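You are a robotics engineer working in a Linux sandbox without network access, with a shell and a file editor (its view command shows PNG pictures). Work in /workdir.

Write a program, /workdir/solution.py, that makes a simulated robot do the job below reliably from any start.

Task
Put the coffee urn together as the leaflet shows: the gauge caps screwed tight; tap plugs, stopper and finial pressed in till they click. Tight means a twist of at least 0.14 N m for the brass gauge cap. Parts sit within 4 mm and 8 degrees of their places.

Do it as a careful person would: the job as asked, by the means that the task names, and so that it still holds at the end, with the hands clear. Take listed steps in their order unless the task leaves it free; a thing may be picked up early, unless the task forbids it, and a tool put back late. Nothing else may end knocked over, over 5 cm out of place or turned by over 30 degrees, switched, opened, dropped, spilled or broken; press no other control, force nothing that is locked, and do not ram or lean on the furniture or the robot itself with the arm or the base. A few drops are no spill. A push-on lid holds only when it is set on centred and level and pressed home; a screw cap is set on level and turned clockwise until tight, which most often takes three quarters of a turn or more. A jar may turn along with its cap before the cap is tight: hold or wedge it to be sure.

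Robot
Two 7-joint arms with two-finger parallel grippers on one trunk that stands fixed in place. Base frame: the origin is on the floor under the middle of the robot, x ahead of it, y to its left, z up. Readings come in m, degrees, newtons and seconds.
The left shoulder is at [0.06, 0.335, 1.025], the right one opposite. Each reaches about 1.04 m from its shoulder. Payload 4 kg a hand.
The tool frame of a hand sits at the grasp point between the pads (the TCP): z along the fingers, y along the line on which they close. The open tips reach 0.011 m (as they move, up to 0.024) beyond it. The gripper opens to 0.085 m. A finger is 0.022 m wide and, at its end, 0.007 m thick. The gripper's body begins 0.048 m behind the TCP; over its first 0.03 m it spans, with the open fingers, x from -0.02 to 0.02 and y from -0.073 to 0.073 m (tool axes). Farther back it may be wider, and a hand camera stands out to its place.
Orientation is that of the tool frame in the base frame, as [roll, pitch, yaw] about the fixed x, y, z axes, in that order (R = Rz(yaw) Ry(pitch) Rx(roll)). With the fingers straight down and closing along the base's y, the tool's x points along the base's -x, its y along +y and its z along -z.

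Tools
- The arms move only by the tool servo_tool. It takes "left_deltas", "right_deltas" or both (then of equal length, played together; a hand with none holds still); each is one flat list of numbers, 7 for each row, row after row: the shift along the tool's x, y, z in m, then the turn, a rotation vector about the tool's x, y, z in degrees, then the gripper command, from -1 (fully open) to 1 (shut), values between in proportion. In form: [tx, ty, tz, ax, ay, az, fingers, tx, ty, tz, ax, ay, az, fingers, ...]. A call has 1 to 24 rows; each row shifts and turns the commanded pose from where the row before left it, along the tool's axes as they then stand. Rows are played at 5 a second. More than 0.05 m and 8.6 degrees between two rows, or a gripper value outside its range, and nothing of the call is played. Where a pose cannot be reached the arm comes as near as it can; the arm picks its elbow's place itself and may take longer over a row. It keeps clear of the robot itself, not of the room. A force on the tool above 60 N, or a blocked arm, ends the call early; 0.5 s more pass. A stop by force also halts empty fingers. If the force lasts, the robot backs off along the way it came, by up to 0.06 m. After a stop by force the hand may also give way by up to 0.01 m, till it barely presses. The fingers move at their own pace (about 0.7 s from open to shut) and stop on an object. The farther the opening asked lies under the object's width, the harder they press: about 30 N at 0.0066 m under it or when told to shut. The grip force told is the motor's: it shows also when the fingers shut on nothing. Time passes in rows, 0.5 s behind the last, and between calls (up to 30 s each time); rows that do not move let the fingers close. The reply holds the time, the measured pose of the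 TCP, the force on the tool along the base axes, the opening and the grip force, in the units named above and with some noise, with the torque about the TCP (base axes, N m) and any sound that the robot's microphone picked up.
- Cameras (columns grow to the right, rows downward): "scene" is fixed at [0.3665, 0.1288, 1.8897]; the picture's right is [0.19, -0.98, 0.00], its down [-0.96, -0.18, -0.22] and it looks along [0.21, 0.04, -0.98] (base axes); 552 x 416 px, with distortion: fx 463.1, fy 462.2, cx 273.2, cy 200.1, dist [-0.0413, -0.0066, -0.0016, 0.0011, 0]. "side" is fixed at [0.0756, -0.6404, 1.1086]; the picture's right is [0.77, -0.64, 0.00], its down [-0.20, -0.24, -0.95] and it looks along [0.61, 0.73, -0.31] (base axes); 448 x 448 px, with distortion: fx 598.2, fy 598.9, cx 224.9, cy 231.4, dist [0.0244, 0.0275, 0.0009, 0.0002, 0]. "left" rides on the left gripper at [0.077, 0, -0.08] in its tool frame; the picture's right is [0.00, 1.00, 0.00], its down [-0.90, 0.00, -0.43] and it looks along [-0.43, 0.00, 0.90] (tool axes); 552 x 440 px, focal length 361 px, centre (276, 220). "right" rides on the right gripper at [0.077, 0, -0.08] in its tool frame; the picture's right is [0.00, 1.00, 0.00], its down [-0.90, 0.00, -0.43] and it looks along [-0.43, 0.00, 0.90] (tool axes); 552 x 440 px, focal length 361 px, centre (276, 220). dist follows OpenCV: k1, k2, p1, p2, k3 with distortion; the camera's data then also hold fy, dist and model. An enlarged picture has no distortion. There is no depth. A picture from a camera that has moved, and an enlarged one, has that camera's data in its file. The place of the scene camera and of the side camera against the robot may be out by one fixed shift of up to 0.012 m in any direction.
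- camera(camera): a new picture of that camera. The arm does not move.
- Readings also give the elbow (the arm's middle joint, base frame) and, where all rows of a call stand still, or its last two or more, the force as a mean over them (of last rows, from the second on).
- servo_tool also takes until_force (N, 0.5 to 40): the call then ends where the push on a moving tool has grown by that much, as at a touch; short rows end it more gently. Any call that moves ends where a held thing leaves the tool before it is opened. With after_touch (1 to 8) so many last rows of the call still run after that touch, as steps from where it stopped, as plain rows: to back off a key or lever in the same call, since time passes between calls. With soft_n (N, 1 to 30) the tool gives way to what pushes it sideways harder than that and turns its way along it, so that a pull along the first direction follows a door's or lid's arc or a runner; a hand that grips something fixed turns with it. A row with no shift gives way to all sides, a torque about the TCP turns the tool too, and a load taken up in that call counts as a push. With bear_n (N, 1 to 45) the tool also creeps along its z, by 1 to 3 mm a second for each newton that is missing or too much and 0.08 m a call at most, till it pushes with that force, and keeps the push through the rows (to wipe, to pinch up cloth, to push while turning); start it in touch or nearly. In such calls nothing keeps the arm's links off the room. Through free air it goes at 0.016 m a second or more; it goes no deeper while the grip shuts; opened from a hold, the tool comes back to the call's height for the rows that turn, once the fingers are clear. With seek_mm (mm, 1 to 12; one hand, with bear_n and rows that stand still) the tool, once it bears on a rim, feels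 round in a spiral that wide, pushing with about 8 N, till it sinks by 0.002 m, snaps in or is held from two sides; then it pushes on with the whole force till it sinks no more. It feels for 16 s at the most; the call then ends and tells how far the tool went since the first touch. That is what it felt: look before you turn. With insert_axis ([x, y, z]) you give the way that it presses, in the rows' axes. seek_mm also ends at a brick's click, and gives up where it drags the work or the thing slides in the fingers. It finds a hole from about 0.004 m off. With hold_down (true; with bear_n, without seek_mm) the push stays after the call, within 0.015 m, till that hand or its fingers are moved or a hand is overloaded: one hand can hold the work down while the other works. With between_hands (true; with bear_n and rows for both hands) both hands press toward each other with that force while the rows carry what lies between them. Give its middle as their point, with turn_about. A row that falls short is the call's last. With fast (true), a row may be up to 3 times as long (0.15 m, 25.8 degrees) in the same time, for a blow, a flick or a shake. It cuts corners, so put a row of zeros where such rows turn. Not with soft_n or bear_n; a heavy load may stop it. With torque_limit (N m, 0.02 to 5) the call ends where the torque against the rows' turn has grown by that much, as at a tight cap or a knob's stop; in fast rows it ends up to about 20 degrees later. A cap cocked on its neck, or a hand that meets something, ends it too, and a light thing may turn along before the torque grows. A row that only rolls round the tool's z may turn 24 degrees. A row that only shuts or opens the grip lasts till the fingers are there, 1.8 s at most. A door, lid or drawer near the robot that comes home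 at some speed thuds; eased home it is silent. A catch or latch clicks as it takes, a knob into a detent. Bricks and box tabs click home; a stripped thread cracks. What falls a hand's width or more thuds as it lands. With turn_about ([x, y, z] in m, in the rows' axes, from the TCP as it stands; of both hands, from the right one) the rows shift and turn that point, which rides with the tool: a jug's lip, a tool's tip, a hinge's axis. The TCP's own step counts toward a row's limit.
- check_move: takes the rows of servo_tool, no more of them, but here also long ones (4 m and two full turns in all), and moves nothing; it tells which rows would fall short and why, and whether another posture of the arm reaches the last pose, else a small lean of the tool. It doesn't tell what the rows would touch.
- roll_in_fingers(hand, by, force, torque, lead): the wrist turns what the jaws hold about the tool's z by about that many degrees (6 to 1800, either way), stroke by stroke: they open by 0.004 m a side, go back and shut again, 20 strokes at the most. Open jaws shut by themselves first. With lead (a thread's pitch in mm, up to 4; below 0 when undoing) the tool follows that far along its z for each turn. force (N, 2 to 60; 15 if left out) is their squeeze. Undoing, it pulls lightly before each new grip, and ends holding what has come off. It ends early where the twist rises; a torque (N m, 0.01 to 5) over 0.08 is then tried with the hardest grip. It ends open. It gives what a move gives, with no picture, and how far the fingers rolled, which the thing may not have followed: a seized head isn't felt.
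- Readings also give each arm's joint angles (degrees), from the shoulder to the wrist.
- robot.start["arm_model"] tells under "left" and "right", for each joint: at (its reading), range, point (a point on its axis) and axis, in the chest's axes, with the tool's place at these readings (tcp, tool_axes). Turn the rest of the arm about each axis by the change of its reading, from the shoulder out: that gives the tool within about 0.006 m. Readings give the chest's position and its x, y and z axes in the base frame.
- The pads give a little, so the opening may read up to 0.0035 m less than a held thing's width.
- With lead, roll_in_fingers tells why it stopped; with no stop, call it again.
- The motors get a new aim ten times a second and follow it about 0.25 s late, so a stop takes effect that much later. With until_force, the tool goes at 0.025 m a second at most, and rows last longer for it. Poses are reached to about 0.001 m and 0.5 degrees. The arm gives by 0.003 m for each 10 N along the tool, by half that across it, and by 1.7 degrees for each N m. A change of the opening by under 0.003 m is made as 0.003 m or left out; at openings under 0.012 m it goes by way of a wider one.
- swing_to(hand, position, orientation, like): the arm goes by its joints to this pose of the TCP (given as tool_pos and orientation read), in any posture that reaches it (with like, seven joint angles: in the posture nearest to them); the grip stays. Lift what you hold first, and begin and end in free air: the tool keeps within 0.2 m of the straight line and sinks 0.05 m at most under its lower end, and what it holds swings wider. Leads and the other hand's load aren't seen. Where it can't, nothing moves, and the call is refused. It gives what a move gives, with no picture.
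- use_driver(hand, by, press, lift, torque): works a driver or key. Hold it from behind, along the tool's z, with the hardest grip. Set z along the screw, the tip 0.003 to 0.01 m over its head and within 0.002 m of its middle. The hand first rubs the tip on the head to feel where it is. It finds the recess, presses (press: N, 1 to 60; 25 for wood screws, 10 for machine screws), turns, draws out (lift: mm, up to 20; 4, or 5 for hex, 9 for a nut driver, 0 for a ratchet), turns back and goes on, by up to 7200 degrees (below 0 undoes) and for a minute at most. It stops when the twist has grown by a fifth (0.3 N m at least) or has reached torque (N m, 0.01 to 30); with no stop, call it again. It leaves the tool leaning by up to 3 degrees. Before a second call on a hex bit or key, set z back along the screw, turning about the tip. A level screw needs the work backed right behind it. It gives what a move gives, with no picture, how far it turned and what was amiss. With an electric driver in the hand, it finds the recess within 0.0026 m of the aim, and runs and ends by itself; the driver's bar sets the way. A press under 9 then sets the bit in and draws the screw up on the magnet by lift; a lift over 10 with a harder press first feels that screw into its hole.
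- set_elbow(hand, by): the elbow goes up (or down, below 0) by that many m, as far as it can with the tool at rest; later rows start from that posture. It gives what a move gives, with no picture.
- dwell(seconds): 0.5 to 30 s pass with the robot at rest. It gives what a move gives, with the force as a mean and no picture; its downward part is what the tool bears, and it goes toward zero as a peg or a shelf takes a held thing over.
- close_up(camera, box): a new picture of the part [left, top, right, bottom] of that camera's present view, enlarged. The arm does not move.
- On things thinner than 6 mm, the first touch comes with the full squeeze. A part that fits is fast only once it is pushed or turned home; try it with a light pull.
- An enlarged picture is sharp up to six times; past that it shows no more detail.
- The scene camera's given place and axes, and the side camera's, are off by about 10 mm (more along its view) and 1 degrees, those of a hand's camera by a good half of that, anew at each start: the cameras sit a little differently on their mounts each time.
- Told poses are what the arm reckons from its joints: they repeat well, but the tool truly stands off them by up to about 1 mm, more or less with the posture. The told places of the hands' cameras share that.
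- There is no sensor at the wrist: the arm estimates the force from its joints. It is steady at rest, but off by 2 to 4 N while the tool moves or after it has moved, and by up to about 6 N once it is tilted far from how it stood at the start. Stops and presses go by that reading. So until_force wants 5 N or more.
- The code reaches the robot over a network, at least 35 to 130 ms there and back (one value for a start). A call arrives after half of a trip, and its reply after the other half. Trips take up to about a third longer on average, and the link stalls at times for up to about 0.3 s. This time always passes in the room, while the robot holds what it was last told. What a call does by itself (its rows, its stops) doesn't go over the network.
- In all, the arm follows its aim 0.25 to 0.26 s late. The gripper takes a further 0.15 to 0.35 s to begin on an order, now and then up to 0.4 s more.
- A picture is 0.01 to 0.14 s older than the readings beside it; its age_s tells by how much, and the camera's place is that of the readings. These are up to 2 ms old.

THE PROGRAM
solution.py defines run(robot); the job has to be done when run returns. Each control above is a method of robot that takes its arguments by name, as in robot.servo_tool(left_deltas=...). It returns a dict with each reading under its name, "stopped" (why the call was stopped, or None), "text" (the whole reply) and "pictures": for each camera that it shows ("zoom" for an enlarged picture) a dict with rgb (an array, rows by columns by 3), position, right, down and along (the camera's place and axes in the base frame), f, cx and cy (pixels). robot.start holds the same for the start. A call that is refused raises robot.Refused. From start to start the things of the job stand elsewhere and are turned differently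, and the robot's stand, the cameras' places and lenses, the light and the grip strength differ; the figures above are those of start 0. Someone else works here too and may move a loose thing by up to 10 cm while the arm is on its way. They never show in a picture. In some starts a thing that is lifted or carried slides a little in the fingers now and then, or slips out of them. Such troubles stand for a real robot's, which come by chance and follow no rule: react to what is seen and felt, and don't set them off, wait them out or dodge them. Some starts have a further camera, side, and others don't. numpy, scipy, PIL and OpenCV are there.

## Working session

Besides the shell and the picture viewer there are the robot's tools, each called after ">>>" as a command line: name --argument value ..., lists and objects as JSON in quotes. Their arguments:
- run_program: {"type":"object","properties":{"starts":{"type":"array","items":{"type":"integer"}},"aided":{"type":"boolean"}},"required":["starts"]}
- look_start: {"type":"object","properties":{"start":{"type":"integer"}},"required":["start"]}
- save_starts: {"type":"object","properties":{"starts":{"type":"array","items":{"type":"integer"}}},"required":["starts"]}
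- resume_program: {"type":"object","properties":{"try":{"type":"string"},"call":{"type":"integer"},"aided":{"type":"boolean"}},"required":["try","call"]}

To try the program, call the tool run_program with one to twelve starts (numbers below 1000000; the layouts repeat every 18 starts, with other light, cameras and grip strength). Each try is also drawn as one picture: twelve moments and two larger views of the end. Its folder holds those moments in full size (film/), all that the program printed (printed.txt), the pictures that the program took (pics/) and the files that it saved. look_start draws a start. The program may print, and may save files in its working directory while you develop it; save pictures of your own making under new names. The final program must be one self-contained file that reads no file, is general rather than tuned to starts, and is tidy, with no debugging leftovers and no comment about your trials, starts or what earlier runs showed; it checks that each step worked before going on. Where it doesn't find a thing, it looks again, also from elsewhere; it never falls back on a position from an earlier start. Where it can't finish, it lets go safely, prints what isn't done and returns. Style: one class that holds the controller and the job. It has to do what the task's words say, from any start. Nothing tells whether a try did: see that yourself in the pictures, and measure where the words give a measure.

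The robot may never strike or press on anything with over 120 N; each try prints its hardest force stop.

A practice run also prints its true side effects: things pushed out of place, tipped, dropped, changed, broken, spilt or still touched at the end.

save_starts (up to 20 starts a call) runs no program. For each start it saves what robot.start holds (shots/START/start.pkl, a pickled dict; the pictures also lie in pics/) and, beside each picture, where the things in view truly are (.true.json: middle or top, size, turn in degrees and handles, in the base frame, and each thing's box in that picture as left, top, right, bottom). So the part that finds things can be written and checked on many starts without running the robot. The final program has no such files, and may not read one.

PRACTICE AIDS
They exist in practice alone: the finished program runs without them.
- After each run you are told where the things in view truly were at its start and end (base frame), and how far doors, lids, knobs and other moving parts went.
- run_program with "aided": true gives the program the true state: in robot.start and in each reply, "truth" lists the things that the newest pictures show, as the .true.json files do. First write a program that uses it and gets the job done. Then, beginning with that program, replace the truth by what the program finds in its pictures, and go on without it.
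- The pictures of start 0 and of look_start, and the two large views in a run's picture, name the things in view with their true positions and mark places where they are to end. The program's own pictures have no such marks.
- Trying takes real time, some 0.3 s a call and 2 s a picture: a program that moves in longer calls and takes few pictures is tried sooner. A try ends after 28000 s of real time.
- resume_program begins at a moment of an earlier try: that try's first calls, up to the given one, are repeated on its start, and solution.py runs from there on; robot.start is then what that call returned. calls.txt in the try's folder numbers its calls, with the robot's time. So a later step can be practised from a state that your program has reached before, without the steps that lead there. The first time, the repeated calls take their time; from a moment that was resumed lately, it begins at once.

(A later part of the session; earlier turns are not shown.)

>>> run_program --starts '[201,202,203,204,205,206,207,208,209,210]' --aided false

```text
start 201: the program ran to its end; ended at 915 s after 523 calls; force stops 0; side effects: none; picture: runs/086_start201/film.png
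truly, at the start (base frame, m): inner coffee pot middle [0.767, 0.283, 0.78], turned -97.0 degrees; brass filter basket middle [0.746, 0.465, 0.75], turned -83.0 degrees; water spreader middle [0.554, 0.45, 0.733], turned -66.0 degrees; domed urn lid middle [0.847, -0.133, 0.765], turned -87.0 degrees; urn drip tray middle [0.553, 0.281, 0.73], turned -93.0 degrees; black drip grid middle [0.645, 0.3, 0.734], turned -90.0 degrees; gauge glass middle [0.651, -0.047, 0.777], turned -89.0 degrees; orange gauge seal middle [0.56, -0.052, 0.724], turned -119.0 degrees; gauge glass middle [0.652, -0.094, 0.777], turned -89.0 degrees; orange gauge seal middle [0.519, -0.081, 0.724], turned -83.0 degrees; brass finial middle [0.712, -0.086, 0.738], turned -114.0 degrees; brass gauge cap middle [0.533, -0.16, 0.734], turned -80.0 degrees; blue tap plug middle [0.652, -0.144, 0.748], turned -89.0 degrees; brass gauge cap middle [0.653, -0.276, 0.734], turned -96.0 degrees; red tap plug middle [0.653, -0.2, 0.748], turned -89.0 degrees; black filler stopper middle [0.524, -0.211, 0.734], turned -90.0 degrees
truly, at the end (base frame, m): inner coffee pot middle [0.717, 0.11, 0.87], turned -111.0 degrees; brass filter basket middle [0.717, 0.11, 0.915], turned -112.0 degrees; water spreader middle [0.717, 0.11, 0.936], turned -95.0 degrees; domed urn lid middle [0.718, 0.11, 0.955], turned -71.0 degrees; urn drip tray middle [0.566, 0.11, 0.734], turned -90.0 degrees; black drip grid middle [0.567, 0.11, 0.742], turned -90.0 degrees; gauge glass middle [0.623, 0.15, 0.875], turned -81.0 degrees; orange gauge seal middle [0.623, 0.15, 0.919], turned -105.0 degrees; gauge glass middle [0.623, 0.07, 0.875], turned -75.0 degrees; orange gauge seal middle [0.623, 0.07, 0.919],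 turned -60.0 degrees; brass finial middle [0.718, 0.11, 1.009], turned -102.0 degrees; brass gauge cap middle [0.623, 0.07, 0.92], turned -78.0 degrees; blue tap plug middle [0.567, 0.15, 0.831], turned -90.0 degrees; brass gauge cap middle [0.623, 0.15, 0.92], turned -58.0 degrees; red tap plug middle [0.567, 0.07, 0.831], turned -90.0 degrees; black filler stopper middle [0.717, 0.011, 0.908], turned 15.0 degrees
The coffee urn is put together.

start 202: the program ran to its end; ended at 870 s after 513 calls; force stops 0; side effects: none; picture: runs/086_start202/film.png
truly, at the start (base frame, m): inner coffee pot middle [0.764, 0.279, 0.78], turned -90.0 degrees; brass filter basket middle [0.765, 0.427, 0.75], turned -98.0 degrees; water spreader middle [0.563, 0.498, 0.733], turned -76.0 degrees; domed urn lid middle [0.85, -0.247, 0.765], turned -62.0 degrees; urn drip tray middle [0.543, 0.313, 0.73], turned -82.0 degrees; black drip grid middle [0.647, 0.304, 0.734], turned -94.0 degrees; gauge glass middle [0.606, -0.133, 0.777], turned -89.0 degrees; orange gauge seal middle [0.512, -0.062, 0.724], turned -86.0 degrees; gauge glass middle [0.607, -0.18, 0.777], turned -89.0 degrees; orange gauge seal middle [0.548, -0.124, 0.724], turned -64.0 degrees; brass finial middle [0.593, -0.077, 0.738], turned -74.0 degrees; brass gauge cap middle [0.665, -0.201, 0.734], turned -108.0 degrees; blue tap plug middle [0.608, -0.23, 0.748], turned -89.0 degrees; brass gauge cap middle [0.536, -0.234, 0.734], turned -99.0 degrees; red tap plug middle [0.608, -0.286, 0.748], turned -89.0 degrees; black filler stopper middle [0.519, -0.287, 0.734], turned -91.0 degrees
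truly, at the end (base frame, m): inner coffee pot middle [0.717, 0.11, 0.87], turned -106.0 degrees; brass filter basket middle [0.717, 0.111, 0.915], turned -128.0 degrees; water spreader middle [0.717, 0.11, 0.936], turned -112.0 degrees; domed urn lid middle [0.717, 0.11, 0.955], turned -31.0 degrees; urn drip tray middle [0.567, 0.111, 0.734], turned -90.0 degrees; black drip grid middle [0.567, 0.11, 0.742], turned -90.0 degrees; gauge glass middle [0.622, 0.07, 0.875], turned -75.0 degrees; orange gauge seal middle [0.623, 0.15, 0.919], turned -59.0 degrees; gauge glass middle [0.623, 0.15, 0.875], turned -60.0 degrees; orange gauge seal middle [0.623, 0.07, 0.919], turned -74.0 degrees; brass finial middle [0.717, 0.11, 1.009], turned -104.0 degrees; brass gauge cap middle [0.623, 0.15, 0.92], turned -78.0 degrees; blue tap plug middle [0.567, 0.15, 0.831], turned -90.0 degrees; brass gauge cap middle [0.623, 0.07, 0.92], turned -69.0 degrees; red tap plug middle [0.567, 0.07, 0.831], turned -90.0 degrees; black filler stopper middle [0.717, 0.011, 0.908], turned 29.0 degrees
The coffee urn is put together.

start 203: the program ran to its end; ended at 916 s after 568 calls; force stops 0; side effects: none; picture: runs/086_start203/film.png
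truly, at the start (base frame, m): inner coffee pot middle [0.769, 0.302, 0.78], turned -85.0 degrees; brass filter basket middle [0.716, 0.489, 0.75], turned -117.0 degrees; water spreader middle [0.564, 0.444, 0.733], turned -74.0 degrees; domed urn lid middle [0.869, -0.16, 0.765], turned -66.0 degrees; urn drip tray middle [0.541, 0.278, 0.73], turned -93.0 degrees; black drip grid middle [0.649, 0.281, 0.734], turned -86.0 degrees; gauge glass middle [0.64, -0.14, 0.777], turned -99.0 degrees; orange gauge seal middle [0.563, -0.053, 0.724], turned -104.0 degrees; gauge glass middle [0.632, -0.186, 0.777], turned -99.0 degrees; orange gauge seal middle [0.541, -0.136, 0.724], turned -74.0 degrees; brass finial middle [0.736, -0.083, 0.738], turned -107.0 degrees; brass gauge cap middle [0.645, -0.064, 0.734], turned -58.0 degrees; blue tap plug middle [0.624, -0.235, 0.748], turned -99.0 degrees; brass gauge cap middle [0.545, -0.201, 0.734], turned -94.0 degrees; red tap plug middle [0.615, -0.291, 0.748], turned -99.0 degrees; black filler stopper middle [0.556, -0.317, 0.734], turned -105.0 degrees
truly, at the end (base frame, m): inner coffee pot middle [0.718, 0.11, 0.87], turned -101.0 degrees; brass filter basket middle [0.717, 0.109, 0.915], turned -162.0 degrees; water spreader middle [0.717, 0.11, 0.936], turned -104.0 degrees; domed urn lid middle [0.717, 0.11, 0.955], turned -49.0 degrees; urn drip tray middle [0.566, 0.11, 0.734], turned -90.0 degrees; black drip grid middle [0.566, 0.109, 0.742], turned -90.0 degrees; gauge glass middle [0.623, 0.149, 0.875], turned -75.0 degrees; orange gauge seal middle [0.623, 0.15, 0.919], turned -90.0 degrees; gauge glass middle [0.623, 0.07, 0.875], turned -90.0 degrees; orange gauge seal middle [0.623, 0.07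, 0.919], turned -75.0 degrees; brass finial middle [0.717, 0.11, 1.009], turned -93.0 degrees; brass gauge cap middle [0.623, 0.07, 0.92], turned -67.0 degrees; blue tap plug middle [0.567, 0.15, 0.831], turned -91.0 degrees; brass gauge cap middle [0.623, 0.15, 0.92], turned -62.0 degrees; red tap plug middle [0.567, 0.07, 0.831], turned -91.0 degrees; black filler stopper middle [0.717, 0.011, 0.908], turned -76.0 degrees
Trying again: the seal got stuck on the end of the glass.
Trying again: the seal has to be taken anew.
Trying again: the cap is not where it was.
The coffee urn is put together.

start 204: the program ran to its end; ended at 1080 s after 642 calls; force stops 0; side effects: none; picture: runs/086_start204/film.png
truly, at the start (base frame, m): inner coffee pot middle [0.763, 0.29, 0.78], turned -84.0 degrees; brass filter basket middle [0.767, 0.482, 0.75], turned -89.0 degrees; water spreader middle [0.569, 0.508, 0.733], turned -118.0 degrees; domed urn lid middle [0.859, -0.139, 0.765], turned -94.0 degrees; urn drip tray middle [0.542, 0.329, 0.73], turned -91.0 degrees; black drip grid middle [0.642, 0.287, 0.734], turned -86.0 degrees; gauge glass middle [0.621, -0.125, 0.777], turned -84.0 degrees; orange gauge seal middle [0.552, -0.045, 0.724], turned -95.0 degrees; gauge glass middle [0.625, -0.172, 0.777], turned -84.0 degrees; orange gauge seal middle [0.516, -0.041, 0.724], turned -92.0 degrees; brass finial middle [0.619, -0.045, 0.738], turned -61.0 degrees; brass gauge cap middle [0.509, -0.095, 0.734], turned -92.0 degrees; blue tap plug middle [0.63, -0.222, 0.748], turned -84.0 degrees; brass gauge cap middle [0.561, -0.214, 0.734], turned -92.0 degrees; red tap plug middle [0.636, -0.278, 0.748], turned -84.0 degrees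; black filler stopper middle [0.565, -0.311, 0.734], turned -89.0 degrees
truly, at the end (base frame, m): inner coffee pot middle [0.718, 0.109, 0.87], turned -101.0 degrees; brass filter basket middle [0.718, 0.111, 0.915], turned -119.0 degrees; water spreader middle [0.717, 0.11, 0.936], turned -178.0 degrees; domed urn lid middle [0.717, 0.11, 0.955], turned -78.0 degrees; urn drip tray middle [0.566, 0.11, 0.734], turned -90.0 degrees; black drip grid middle [0.567, 0.109, 0.742], turned -90.0 degrees; gauge glass middle [0.623, 0.15, 0.875], turned -60.0 degrees; orange gauge seal middle [0.623, 0.15, 0.919], turned -115.0 degrees; gauge glass middle [0.622, 0.07, 0.875], turned -76.0 degrees; orange gauge seal middle [0.623, 0.07, 0.919], turned -106.0 degrees; brass finial middle [0.717, 0.11, 1.009], turned -62.0 degrees; brass gauge cap middle [0.623, 0.07, 0.92], turned -57.0 degrees; blue tap plug middle [0.567, 0.15, 0.831], turned -91.0 degrees; brass gauge cap middle [0.623, 0.15, 0.92], turned -62.0 degrees; red tap plug middle [0.567, 0.07, 0.831], turned -90.0 degrees; black filler stopper middle [0.717, 0.011, 0.908], turned 16.0 degrees
Trying again: the seal has slipped out of the fingers.
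Trying again: the cap is not where it was.
Trying again: the spreader is not where it was.
Trying again: the spreader is not where it was.
Trying again: the fingers did not get round the spreader.
Trying again: the fingers did not get round the spreader.
The coffee urn is put together.

start 205: the program ran to its end; ended at 895 s after 518 calls; force stops 0; side effects: none; picture: runs/086_start205/film.png
truly, at the start (base frame, m): inner coffee pot middle [0.769, 0.314, 0.78], turned -92.0 degrees; brass filter basket middle [0.717, 0.501, 0.75], turned -75.0 degrees; water spreader middle [0.555, 0.46, 0.733], turned -81.0 degrees; domed urn lid middle [0.848, -0.194, 0.765], turned -63.0 degrees; urn drip tray middle [0.554, 0.287, 0.73], turned -96.0 degrees; black drip grid middle [0.649, 0.285, 0.734], turned -90.0 degrees; gauge glass middle [0.609, -0.112, 0.777], turned -78.0 degrees; orange gauge seal middle [0.528, -0.037, 0.724], turned -118.0 degrees; gauge glass middle [0.619, -0.158, 0.777], turned -78.0 degrees; orange gauge seal middle [0.575, -0.05, 0.724], turned -90.0 degrees; brass finial middle [0.75, -0.043, 0.738], turned -70.0 degrees; brass gauge cap middle [0.538, -0.138, 0.734], turned -89.0 degrees; blue tap plug middle [0.63, -0.207, 0.748], turned -78.0 degrees; brass gauge cap middle [0.545, -0.183, 0.734], turned -82.0 degrees; red tap plug middle [0.642, -0.261, 0.748], turned -78.0 degrees; black filler stopper middle [0.531, -0.257, 0.734], turned -73.0 degrees
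truly, at the end (base frame, m): inner coffee pot middle [0.717, 0.111, 0.87], turned -107.0 degrees; brass filter basket middle [0.716, 0.109, 0.915], turned -104.0 degrees; water spreader middle [0.717, 0.11, 0.936], turned -111.0 degrees; domed urn lid middle [0.719, 0.109, 0.955], turned -44.0 degrees; urn drip tray middle [0.566, 0.109, 0.734], turned -90.0 degrees; black drip grid middle [0.567, 0.108, 0.742], turned -90.0 degrees; gauge glass middle [0.622, 0.149, 0.875], turned -60.0 degrees; orange gauge seal middle [0.623, 0.15, 0.919], turned -94.0 degrees; gauge glass middle [0.623, 0.069, 0.875], turned -60.0 degrees; orange gauge seal middle [0.623, 0.07, 0.919], turned -73.0 degrees; brass finial middle [0.719, 0.109, 1.009], turned -84.0 degrees; brass gauge cap middle [0.623, 0.15, 0.92], turned -119.0 degrees; blue tap plug middle [0.567, 0.15, 0.831], turned -90.0 degrees; brass gauge cap middle [0.623, 0.07, 0.92], turned -67.0 degrees; red tap plug middle [0.567, 0.07, 0.831], turned -90.0 degrees; black filler stopper middle [0.717, 0.011, 0.908], turned 31.0 degrees
The coffee urn is put together.

start 206: the program ran to its end; ended at 936 s after 554 calls; force stops 0; side effects: none; picture: runs/086_start206/film.png
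truly, at the start (base frame, m): inner coffee pot middle [0.823, 0.293, 0.78], turned -86.0 degrees; brass filter basket middle [0.755, 0.476, 0.75], turned -88.0 degrees; water spreader middle [0.562, 0.452, 0.733], turned -114.0 degrees; domed urn lid middle [0.835, -0.16, 0.765], turned -78.0 degrees; urn drip tray middle [0.546, 0.305, 0.73], turned -85.0 degrees; black drip grid middle [0.693, 0.281, 0.734], turned -101.0 degrees; gauge glass middle [0.626, -0.119, 0.777], turned -87.0 degrees; orange gauge seal middle [0.51, -0.063, 0.724], turned -103.0 degrees; gauge glass middle [0.629, -0.166, 0.777], turned -87.0 degrees; orange gauge seal middle [0.596, -0.049, 0.724], turned -78.0 degrees; brass finial middle [0.726, -0.046, 0.738], turned -87.0 degrees; brass gauge cap middle [0.673, -0.044, 0.734], turned -116.0 degrees; blue tap plug middle [0.632, -0.216, 0.748], turned -87.0 degrees; brass gauge cap middle [0.534, -0.138, 0.734], turned -62.0 degrees; red tap plug middle [0.635, -0.272, 0.748], turned -87.0 degrees; black filler stopper middle [0.519, -0.238, 0.734], turned -110.0 degrees
truly, at the end (base frame, m): inner coffee pot middle [0.717, 0.111, 0.87], turned -103.0 degrees; brass filter basket middle [0.717, 0.109, 0.915], turned -100.0 degrees; water spreader middle [0.718, 0.11, 0.936], turned -145.0 degrees; domed urn lid middle [0.717, 0.11, 0.955], turned -67.0 degrees; urn drip tray middle [0.566, 0.11, 0.734], turned -90.0 degrees; black drip grid middle [0.565, 0.111, 0.742], turned -90.0 degrees; gauge glass middle [0.623, 0.07, 0.875], turned -75.0 degrees; orange gauge seal middle [0.623, 0.15, 0.919], turned -106.0 degrees; gauge glass middle [0.623, 0.15, 0.875], turned -60.0 degrees; orange gauge seal middle [0.623, 0.07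, 0.919], turned -60.0 degrees; brass finial middle [0.717, 0.11, 1.009], turned -88.0 degrees; brass gauge cap middle [0.623, 0.07, 0.92], turned -71.0 degrees; blue tap plug middle [0.567, 0.15, 0.831], turned -90.0 degrees; brass gauge cap middle [0.623, 0.15, 0.92], turned -47.0 degrees; red tap plug middle [0.567, 0.07, 0.831], turned -90.0 degrees; black filler stopper middle [0.717, 0.011, 0.908], turned -95.0 degrees
Trying again: the basket has slipped out of the fingers.
Trying again: the left hand did not get where it should: stopped in row 9 (left hand): the held thing left the tool; the commanded pose is now the measured one.
Trying again: the basket has slipped out of the fingers.
The coffee urn is put together.

start 207: the program ran to its end; ended at 958 s after 532 calls; force stops 0; side effects: none; picture: runs/086_start207/film.png
truly, at the start (base frame, m): inner coffee pot middle [0.892, 0.181, 0.78], turned -109.0 degrees; brass filter basket middle [0.739, 0.495, 0.75], turned -88.0 degrees; water spreader middle [0.598, 0.432, 0.733], turned -101.0 degrees; domed urn lid middle [0.754, -0.252, 0.765], turned -92.0 degrees; urn drip tray middle [0.549, 0.292, 0.73], turned -88.0 degrees; black drip grid middle [0.722, 0.32, 0.734], turned -65.0 degrees; gauge glass middle [0.621, -0.101, 0.777], turned -93.0 degrees; orange gauge seal middle [0.552, -0.04, 0.724], turned -90.0 degrees; gauge glass middle [0.618, -0.147, 0.777], turned -93.0 degrees; orange gauge seal middle [0.653, -0.045, 0.724], turned -109.0 degrees; brass finial middle [0.833, -0.039, 0.738], turned -72.0 degrees; brass gauge cap middle [0.598, -0.04, 0.734], turned -74.0 degrees; blue tap plug middle [0.615, -0.197, 0.748], turned -93.0 degrees; brass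 gauge cap middle [0.533, -0.178, 0.734], turned -64.0 degrees; red tap plug middle [0.612, -0.253, 0.748], turned -93.0 degrees; black filler stopper middle [0.571, -0.315, 0.734], turned -85.0 degrees
truly, at the end (base frame, m): inner coffee pot middle [0.717, 0.11, 0.87], turned -129.0 degrees; brass filter basket middle [0.717, 0.109, 0.915], turned -117.0 degrees; water spreader middle [0.717, 0.109, 0.936], turned -128.0 degrees; domed urn lid middle [0.717, 0.109, 0.955], turned -62.0 degrees; urn drip tray middle [0.566, 0.11, 0.734], turned -90.0 degrees; black drip grid middle [0.567, 0.11, 0.742], turned -90.0 degrees; gauge glass middle [0.623, 0.15, 0.875], turned -75.0 degrees; orange gauge seal middle [0.623, 0.15, 0.919], turned -73.0 degrees; gauge glass middle [0.623, 0.07, 0.875], turned -76.0 degrees; brass finial middle [0.717, 0.109, 1.009], turned -56.0 degrees; brass gauge cap middle [0.623, 0.15, 0.92], turned -89.0 degrees; blue tap plug middle [0.567, 0.15, 0.831], turned -90.0 degrees; brass gauge cap middle [0.623, 0.07, 0.92], turned -72.0 degrees; red tap plug middle [0.567, 0.07, 0.831], turned -91.0 degrees; black filler stopper middle [0.717, 0.011, 0.908], turned 25.0 degrees; gauge glass rest middle [0.617, -0.175, 0.732], turned -93.0 degrees
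Trying again: the cap is not where it was.
The coffee urn is put together.

start 208: the program ran to its end; ended at 896 s after 527 calls; force stops 0; side effects: none; picture: runs/086_start208/film.png
truly, at the start (base frame, m): inner coffee pot middle [0.772, 0.288, 0.78], turned -89.0 degrees; brass filter basket middle [0.717, 0.455, 0.75], turned -104.0 degrees; water spreader middle [0.571, 0.436, 0.733], turned -111.0 degrees; domed urn lid middle [0.875, -0.152, 0.765], turned -76.0 degrees; urn drip tray middle [0.549, 0.293, 0.73], turned -90.0 degrees; black drip grid middle [0.645, 0.294, 0.734], turned -84.0 degrees; gauge glass middle [0.611, -0.095, 0.777], turned -77.0 degrees; orange gauge seal middle [0.567, -0.032, 0.724], turned -79.0 degrees; gauge glass middle [0.621, -0.141, 0.777], turned -77.0 degrees; orange gauge seal middle [0.635, -0.031, 0.724], turned -83.0 degrees; brass finial middle [0.705, -0.051, 0.738], turned -66.0 degrees; brass gauge cap middle [0.515, -0.166, 0.734], turned -85.0 degrees; blue tap plug middle [0.632, -0.19, 0.748], turned -77.0 degrees; brass gauge cap middle [0.521, -0.234, 0.734], turned -92.0 degrees; red tap plug middle [0.644, -0.244, 0.748], turned -77.0 degrees; black filler stopper middle [0.673, -0.309, 0.734], turned -116.0 degrees
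truly, at the end (base frame, m): inner coffee pot middle [0.717, 0.111, 0.87], turned -105.0 degrees; brass filter basket middle [0.717, 0.109, 0.915], turned -121.0 degrees; water spreader middle [0.717, 0.11, 0.936], turned -141.0 degrees; domed urn lid middle [0.717, 0.11, 0.955], turned -62.0 degrees; urn drip tray middle [0.566, 0.109, 0.734], turned -90.0 degrees; black drip grid middle [0.567, 0.108, 0.742], turned -90.0 degrees; gauge glass middle [0.622, 0.15, 0.875], turned -60.0 degrees; orange gauge seal middle [0.623, 0.15, 0.919], turned -60.0 degrees; gauge glass middle [0.623, 0.07, 0.875], turned -60.0 degrees; orange gauge seal middle [0.623, 0.07, 0.919], turned -77.0 degrees; brass finial middle [0.717, 0.11, 1.009], turned -67.0 degrees; brass gauge cap middle [0.623, 0.15, 0.92], turned -55.0 degrees; blue tap plug middle [0.567, 0.15, 0.831], turned -91.0 degrees; brass gauge cap middle [0.623, 0.07, 0.92], turned -80.0 degrees; red tap plug middle [0.567, 0.07, 0.831], turned -90.0 degrees; black filler stopper middle [0.717, 0.011, 0.908], turned -41.0 degrees
Trying again: the cap is not where it was.
The coffee urn is put together.

start 209: the program ran to its end; ended at 899 s after 513 calls; force stops 0; side effects: none; picture: runs/086_start209/film.png
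truly, at the start (base frame, m): inner coffee pot middle [0.774, 0.278, 0.78], turned -87.0 degrees; brass filter basket middle [0.699, 0.459, 0.75], turned -83.0 degrees; water spreader middle [0.566, 0.482, 0.733], turned -101.0 degrees; domed urn lid middle [0.831, -0.25, 0.765], turned -114.0 degrees; urn drip tray middle [0.544, 0.321, 0.73], turned -79.0 degrees; black drip grid middle [0.651, 0.294, 0.734], turned -90.0 degrees; gauge glass middle [0.648, -0.155, 0.777], turned -94.0 degrees; orange gauge seal middle [0.553, -0.051, 0.724], turned -108.0 degrees; gauge glass middle [0.644, -0.202, 0.777], turned -94.0 degrees; orange gauge seal middle [0.553, -0.098, 0.724], turned -72.0 degrees; brass finial middle [0.739, -0.121, 0.738], turned -57.0 degrees; brass gauge cap middle [0.645, -0.063, 0.734], turned -103.0 degrees; blue tap plug middle [0.641, -0.251, 0.748], turned -94.0 degrees; brass gauge cap middle [0.563, -0.153, 0.734], turned -120.0 degrees; red tap plug middle [0.637, -0.307, 0.748], turned -94.0 degrees; black filler stopper middle [0.537, -0.266, 0.734], turned -51.0 degrees
truly, at the end (base frame, m): inner coffee pot middle [0.718, 0.109, 0.87], turned -104.0 degrees; brass filter basket middle [0.717, 0.11, 0.915], turned -114.0 degrees; water spreader middle [0.717, 0.11, 0.936], turned -127.0 degrees; domed urn lid middle [0.717, 0.111, 0.955], turned -84.0 degrees; urn drip tray middle [0.566, 0.109, 0.734], turned -90.0 degrees; black drip grid middle [0.566, 0.109, 0.742], turned -90.0 degrees; gauge glass middle [0.623, 0.07, 0.875], turned -75.0 degrees; orange gauge seal middle [0.623, 0.15, 0.919], turned -104.0 degrees; gauge glass middle [0.623, 0.149, 0.875], turned -60.0 degrees; orange gauge seal middle [0.623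, 0.07, 0.919], turned -45.0 degrees; brass finial middle [0.717, 0.111, 1.009], turned -44.0 degrees; brass gauge cap middle [0.623, 0.07, 0.92], turned -103.0 degrees; blue tap plug middle [0.567, 0.15, 0.831], turned -90.0 degrees; brass gauge cap middle [0.623, 0.15, 0.92], turned -105.0 degrees; red tap plug middle [0.567, 0.07, 0.831], turned -88.0 degrees; black filler stopper middle [0.717, 0.011, 0.908], turned 54.0 degrees
The coffee urn is put together.

start 210: the program ran to its end; ended at 879 s after 516 calls; force stops 0; side effects: none; picture: runs/086_start210/film.png
truly, at the start (base frame, m): inner coffee pot middle [0.775, 0.284, 0.78], turned -91.0 degrees; brass filter basket middle [0.77, 0.466, 0.75], turned -93.0 degrees; water spreader middle [0.615, 0.43, 0.733], turned -79.0 degrees; domed urn lid middle [0.794, -0.211, 0.765], turned -80.0 degrees; urn drip tray middle [0.553, 0.291, 0.73], turned -90.0 degrees; black drip grid middle [0.64, 0.283, 0.734], turned -88.0 degrees; gauge glass middle [0.647, -0.065, 0.777], turned -89.0 degrees; orange gauge seal middle [0.531, -0.036, 0.724], turned -80.0 degrees; gauge glass middle [0.648, -0.112, 0.777], turned -89.0 degrees; orange gauge seal middle [0.561, -0.089, 0.724], turned -88.0 degrees; brass finial middle [0.732, -0.036, 0.738], turned -79.0 degrees; brass gauge cap middle [0.581, -0.136, 0.734], turned -104.0 degrees; blue tap plug middle [0.649, -0.162, 0.748], turned -89.0 degrees; brass gauge cap middle [0.586, -0.196, 0.734], turned -111.0 degrees; red tap plug middle [0.651, -0.218, 0.748], turned -89.0 degrees; black filler stopper middle [0.54, -0.319, 0.734], turned -127.0 degrees
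truly, at the end (base frame, m): inner coffee pot middle [0.717, 0.11, 0.87], turned -107.0 degrees; brass filter basket middle [0.717, 0.109, 0.915], turned -123.0 degrees; water spreader middle [0.717, 0.11, 0.936], turned -109.0 degrees; domed urn lid middle [0.716, 0.11, 0.955], turned -65.0 degrees; urn drip tray middle [0.566, 0.111, 0.734], turned -90.0 degrees; black drip grid middle [0.567, 0.11, 0.742], turned -90.0 degrees; gauge glass middle [0.623, 0.07, 0.875], turned -90.0 degrees; orange gauge seal middle [0.623, 0.149, 0.919], turned -60.0 degrees; gauge glass middle [0.623, 0.15, 0.875], turned -60.0 degrees; orange gauge seal middle [0.623, 0.07, 0.919], turned -79.0 degrees; brass finial middle [0.716, 0.11, 1.009], turned -95.0 degrees; brass gauge cap middle [0.623, 0.07, 0.92], turned -89.0 degrees; blue tap plug middle [0.567, 0.15, 0.831], turned -91.0 degrees; brass gauge cap middle [0.623, 0.15, 0.92], turned -93.0 degrees; red tap plug middle [0.567, 0.07, 0.831], turned -88.0 degrees; black filler stopper middle [0.717, 0.011, 0.908], turned -97.0 degrees
The coffee urn is put together.
```

```bash
cd /workdir; ls runs/086_start207; ls runs/086_start207/pics | wc -l; ls runs/086_start207/pics | grep png | tr '\n' ' ' | cut -c1-2500; cat tools/pp.py
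```

```text
calls.txt
film
film.png
pics
printed.txt
solution.py
312
000_left.png 000_right.png 000_scene.png 000_side.png 009_left.png 013_left.png 017_left.png 020_left.png 023_left.png 027_left.png 028_zoom.png 030_zoom.png 031_zoom.png 032_zoom.png 033_zoom.png 035_zoom.png 040_right.png 043_right.png 047_right.png 050_right.png 053_right.png 057_right.png 058_zoom.png 059_zoom.png 061_zoom.png 062_zoom.png 063_zoom.png 064_zoom.png 065_zoom.png 066_zoom.png 067_zoom.png 068_zoom.png 069_zoom.png 070_zoom.png 072_zoom.png 075_right.png 079_right.png 080_zoom.png 081_zoom.png 086_left.png 090_left.png 093_left.png 099_left.png 103_left.png 106_left.png 117_left.png 120_left.png 123_left.png 129_left.png 136_left.png 139_left.png 146_left.png 152_right.png 155_right.png 161_right.png 164_right.png 166_right.png 177_right.png 179_right.png 182_right.png 185_right.png 191_right.png 194_right.png 196_right.png 204_right.png 206_right.png 209_right.png 212_right.png 218_right.png 221_right.png 223_right.png 231_right.png 233_right.png 236_right.png 239_right.png 245_right.png 248_right.png 250_right.png 257_right.png 260_right.png 263_right.png 266_right.png 271_right.png 275_right.png 277_right.png 288_right.png 290_right.png 294_right.png 297_right.png 302_right.png 305_right.png 307_right.png 319_right.png 321_right.png 324_right.png 327_right.png 331_right.png 332_zoom.png 335_right.png 340_right.png 343_right.png 345_right.png 353_right.png 355_right.png 360_left.png 373_right.png 376_right.png 381_right.png 384_right.png 386_right.png 393_right.png 395_right.png 400_left.png 413_right.png 416_right.png 421_right.png 425_right.png 427_right.png 434_right.png 436_right.png 442_left.png 445_left.png 448_left.png 453_left.png 456_left.png 458_left.png 465_left.png 467_left.png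 471_left.png 474_left.png 479_left.png 483_left.png 485_left.png 492_left.png 494_left.png 497_left.png 500_left.png 506_left.png 509_left.png 511_left.png 519_left.png 521_left.png 526_right.png 529_right.png 534_right.png 538_right.png 540_right.png 547_right.png 549_right.png 552_right.png 555_right.png 560_right.png 563_right.png 565_right.png 574_right.png 576_right.png 
import sys,glob,cv2,numpy as np,os
run=sys.argv[1]; names=[a for a in sys.argv[2:] if '=' not in a]; o=dict(a.split('=') for a in sys.argv[2:] if '=' in a)
c=int(o.get('c',5)); s=float(o.get('s',.5)); fs=[]
al=sorted(glob.glob(f'/workdir/runs/{run}/pics/*.png'),key=lambda f:int(os.path.basename(f).split('_')[0]))
for n in names:
    a,b=(map(int,n.split(':')) if ':' in n else (int(n),int(n)))
    fs+=[f for f in al if a<=int(os.path.basename(f).split('_')[0])<=b and (':' not in n or 'zoom' not in f)]
ims=[]
for f in fs:
    im=cv2.resize(cv2.imread(f),(int(552*s),int(440*s)),interpolation=cv2.INTER_AREA); cv2.putText(im,os.path.basename(f)[:-4],(2,12),0,.4,(0,255,255)); ims.append(im)
ims+=[ims[0]*0]*(-len(ims)%c); cv2.imwrite('/workdir/v/a.png',np.vstack([np.hstack(ims[i:i+c]) for i in range(0,len(ims),c)]))
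```

View /workdir/runs/086_start207/film.png

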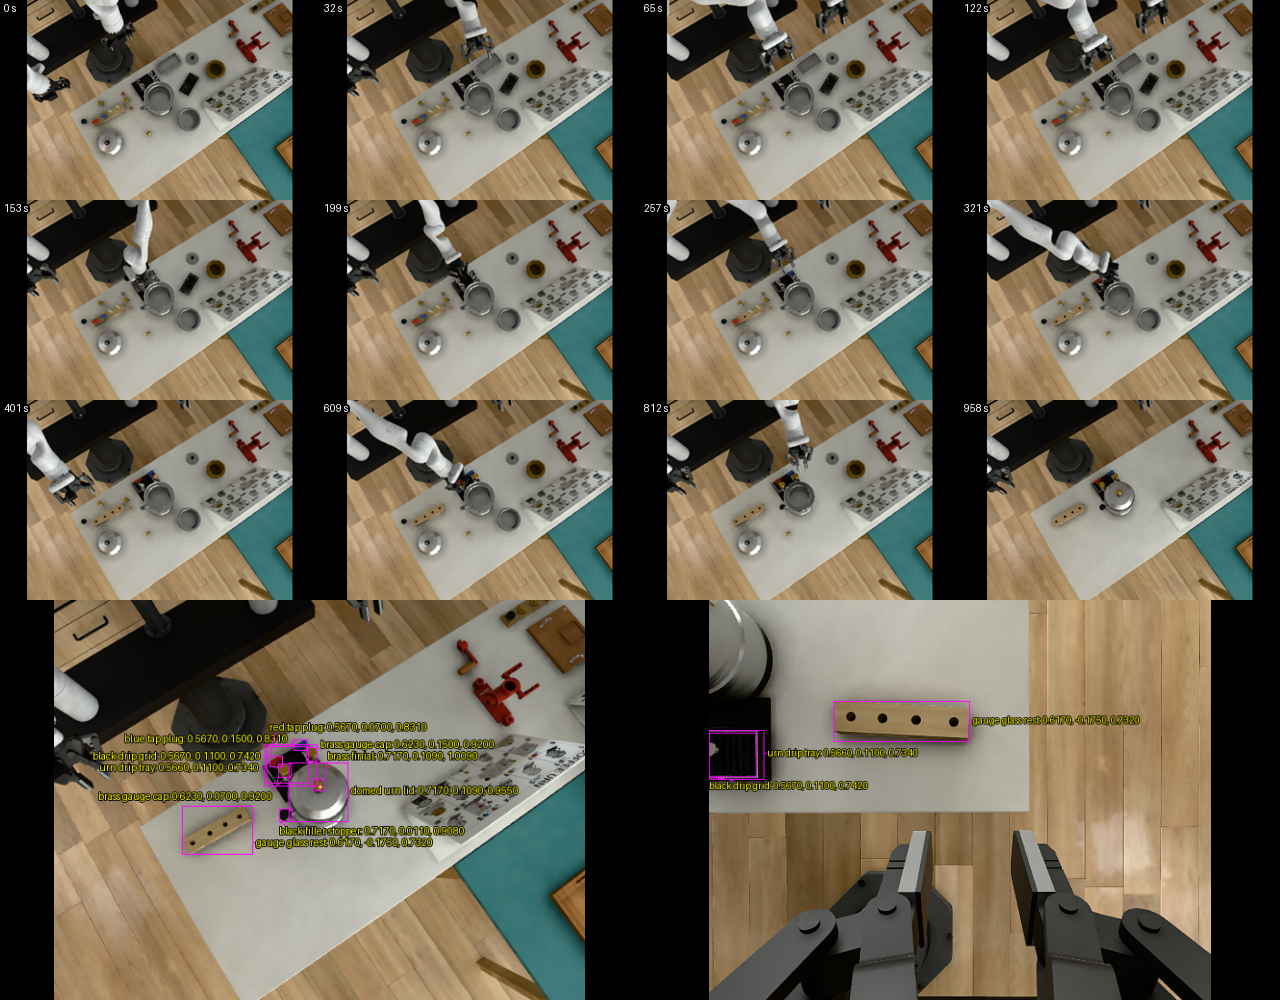

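```bash
cd /workdir; python3 tools/pp.py 086_start207 288 290 307 319 321 343 384 386 393 c=3 s=0.9
```

```text
(no output)
```

View /workdir/v/a.png

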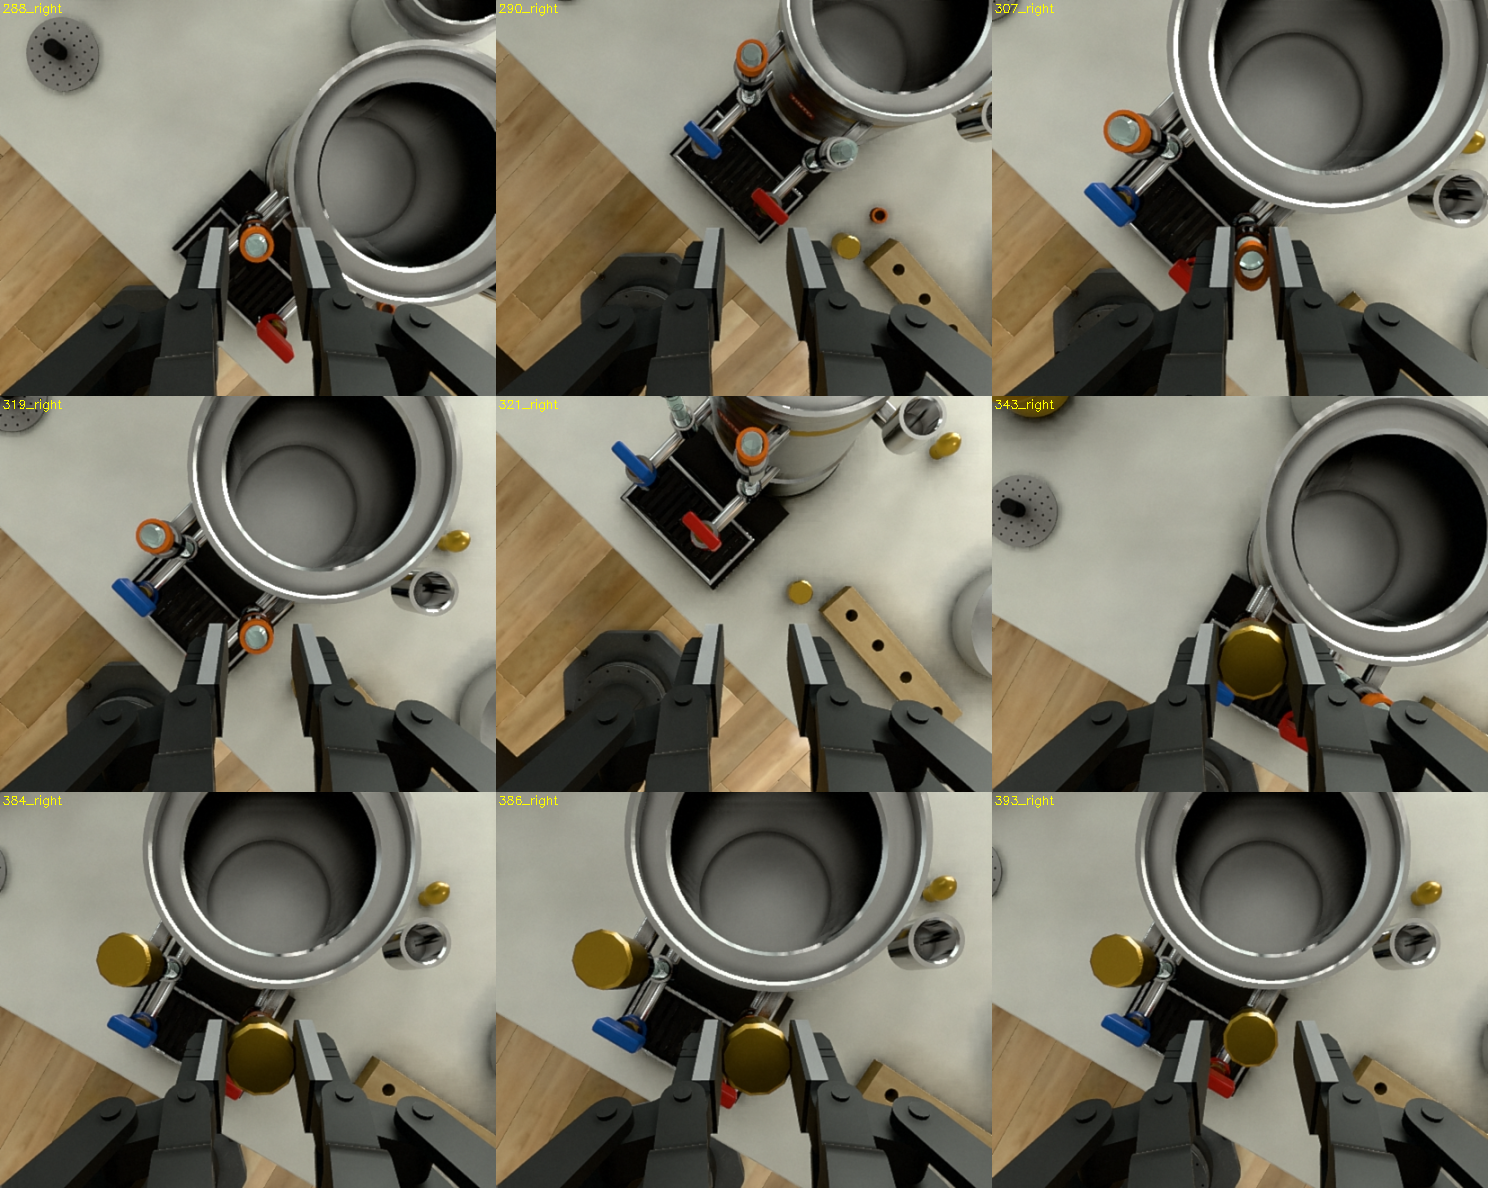

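```bash
cd /workdir; ls runs/086_start204/pics | grep png | tr '\n' ' ' | cut -c2200-4000; echo; sed -n '1,3p' runs/086_start204/calls.txt | cut -c1-200
```

```text
t.png 586_zoom.png 589_right.png 590_zoom.png 591_zoom.png 592_zoom.png 596_right.png 597_zoom.png 600_right.png 601_zoom.png 606_left.png 607_zoom.png 608_zoom.png 611_left.png 612_zoom.png 615_left.png 620_left.png 623_left.png 625_left.png 634_left.png 636_left.png 641_right.png 644_right.png 649_right.png 652_right.png 654_right.png 661_right.png 663_right.png 666_right.png 669_right.png 675_right.png 678_right.png 680_right.png 688_right.png 690_right.png 

1 1.4 s servo_tool
2 10.2 s swing_to
3 11.7 s servo_tool
```

```bash
cd /workdir; sed -n 108,225p src/e_job.py
```

```text
        for part in self.loose(kind):
            self.forget(part)
        raise RuntimeError(f'there is no room to take the {kind}')

    # ------------------------------------------------------------ taking a part

    def loose(self, kind):
        return [thing for thing in self.things if thing.kind == kind and not thing.seated]

    def find(self, kind, seat, attempt):
        """Makes sure that a loose part of this kind is known and still there, looking from more places if need be."""
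        side = self.loose(kind)[0].pose[1, 3] if self.loose(kind) else self.last_seen[kind]
        hands = sorted(SIDES, key=lambda hand: -SIDES[hand] * (side - MIDDLE))
        if kind in self.fallen and self.missing(kind) and abs(self.last_seen[kind] - seat[1, 3]) < 100:
            self.search_seat(hands[0], kind, seat)
            if any(gap_between(part.pose, seat)[0] < 15 for part in self.loose(kind)):
                return
        numbers = np.roll(range(len(VIEWPOINTS)), -(attempt // 2))
        for some in (numbers[:2], numbers[2:]):
            for hand, number in itertools.product(hands, some):
                view = self.overview(hand, number)
                self.take_stock(view)
                if self.missing(kind) and (kind in self.fallen or not self.loose(kind)):
                    self.search_fallen(view, kind)
                if self.loose(kind):
                    return
        raise LookupError(f'the {kind} is nowhere to be seen')

    def pick(self, plan):
        """Takes a part as planned, after a last look at where it is."""
        hand, part, grip = plan.hand, plan.part, plan.grip
        self.note('pick', part.kind, hand, plan.cost, plan.opening, yaw_of(plan.pose), lean_of(grip.pose))  #DEV
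        if lean_of(part.pose) > 10 or not plan.final: self.note('!', 'lean', lean_of(part.pose), 'final', plan.final, 'w', grip.width, 'world', 180 - lean_of(plan.way[0]))  #DEV
        self.fingers[hand] = plan.opening
        self.travel(hand, plan.way[-1])
        view = self.look(hand)
        pose, quality = self.follow(view, part, 5)
        self.note('before', pose[:3, 3] - part.pose[:3, 3], quality, self.true(part.kind, pose))  #DEV
        if quality < 0.6 * SURE[part.kind]:
            part.pose, quality = self.follow(view, part, 16)
            if quality < 1.3 * SURE[part.kind]:
                self.forget(part)
            raise RuntimeError(f'the {part.kind} is not where it was')
        if part.kind == 'cap':
            reverse, rival = self.settle(view, part, flipped('cap', pose), 2)
            if rival > quality + 0.08:
                part.pose = reverse
                raise RuntimeError('the cap lies the other way round')
        way, part.pose = [pose @ inverse(part.pose) @ step for step in plan.way], pose
        self.go(hand, way[1], step=15)
        self.move(hand, way[0], step=10, until_force=8)
        grasp = self.tool(hand)
        if gap_between(grasp, way[0])[0] < 3:
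            self.set_fingers(hand, grip.squeeze)
        if not self.grips_something(hand) or abs(self.width(hand) - grip.width + 0.3) > grip.slack:
            self.set_fingers(hand, plan.opening)
            self.move(hand, *way[1:], step=12)
            self.awkward.append((hand, way[-1]))
            self.forget(part, fallen=True)
            raise RuntimeError(f'the fingers did not get round the {part.kind}')
        part.in_hand = inverse(grasp) @ way[0] @ inverse(grip.pose)
        part.in_hand[1, 3] = inverse(grip.pose)[1, 3]
        perched = part.kind == 'seal' and pose[2, 3] > self.table + 150  # On the end of a glass it may sit askew.
        part.hand, part.grip, part.final, self.held = hand, grip, plan.final and not perched, part
        lifted = [shifted(step, plan.lift) for step in way[1:]]
        if self.move(hand, *lifted, step=12)['stopped']:
            self.move(hand, lifted[-1], step=12, until_force=10)
        self.check_grip(self.look(hand))

    def check_grip(self, view):
        """Makes sure that the part is still in the fingers, and measures how it sits there."""
        part = self.held
        form, known = SHAPES[part.kind], view.tool @ part.in_hand
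        if not self.grips_something(part.hand):
            part.pose, self.held = known, None
            self.forget(part, fallen=True)
            raise RuntimeError(f'the {part.kind} has slipped out of the fingers')
        if part.grip.squeeze:
            form = warped(form, np.diag([1, self.width(part.hand) / part.grip.width, 1, 1]))
        if part.final:
            pose, quality = fit_in_fingers(view, form, known, self.obstacles(), part.kind in WIDE)
            self.mark(view, SHAPES[part.kind], pose, self.obstacles(), quality)  #DEV
            self.note('grip', quality, self.true(part.kind, pose))  #DEV
            if gap_between(known, pose)[0] > 2: self.note('slid', (inverse(known) @ pose)[:3, 3], gap_between(known, pose)[1])  #DEV
            if quality > 0.3:
                part.in_hand = inverse(view.tool) @ pose
            elif quality < 0.24 and part.kind in WIDE:
                part.final = False
                raise RuntimeError(f'the {part.kind} hangs askew in the fingers')

    def set_down(self):
        """Sets the held part down on the table, to be searched for and taken anew."""
        part, hand = self.held, self.held.hand
        plan = self.plan_set_down(hand, part, altered(part.grip, pose=inverse(part.in_hand)))
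        if plan.cost == np.inf:
            raise RuntimeError(f'there is no room to set the {part.kind} down')
        down, above = plan.way
        above = shifted(above, UP * (self.table - apply(down, self.load())[:, 2].min()))
        self.travel(hand, above)
        self.awkward.append((hand, above))
        self.move(hand, shifted(down, UP * 12), shifted(down, -UP), step=8, until_force=6)
        self.ease_off(hand)
        self.set_fingers(hand, plan.opening)
        part.pose, self.held = down @ part.in_hand, None
        self.note('!', 'set down', lean_of(part.pose), 180 - lean_of(down), self.true(part.kind, part.pose))  #DEV
        self.forget(part, fallen=True)
        self.move(hand, above, step=12)

    # ------------------------------------------------------------ putting it in

    def remeasure(self, view, base, spot):
        """Measures anew, round a spot, the thing that a part goes on; tells whether it is still about there."""
        if share_in_sight(view, SHAPES[base.kind], base.pose, self.in_front_of(view, base)) < 0.22:
            return True
        pose, quality = self.settle(view, base, base.pose, 3, spot, by_colour=False)
        for depth in (-3, 3, -6, 6) if quality < 0.48 else ():
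            other, rival = self.settle(view, base, shifted(base.pose, UP * depth), 5, spot, by_colour=False)
            if rival > quality + 0.1:
```

```bash
cd /workdir; python3 tools/pp.py 086_start204 535:625 c=6 s=0.48
```

```text
(no output)
```

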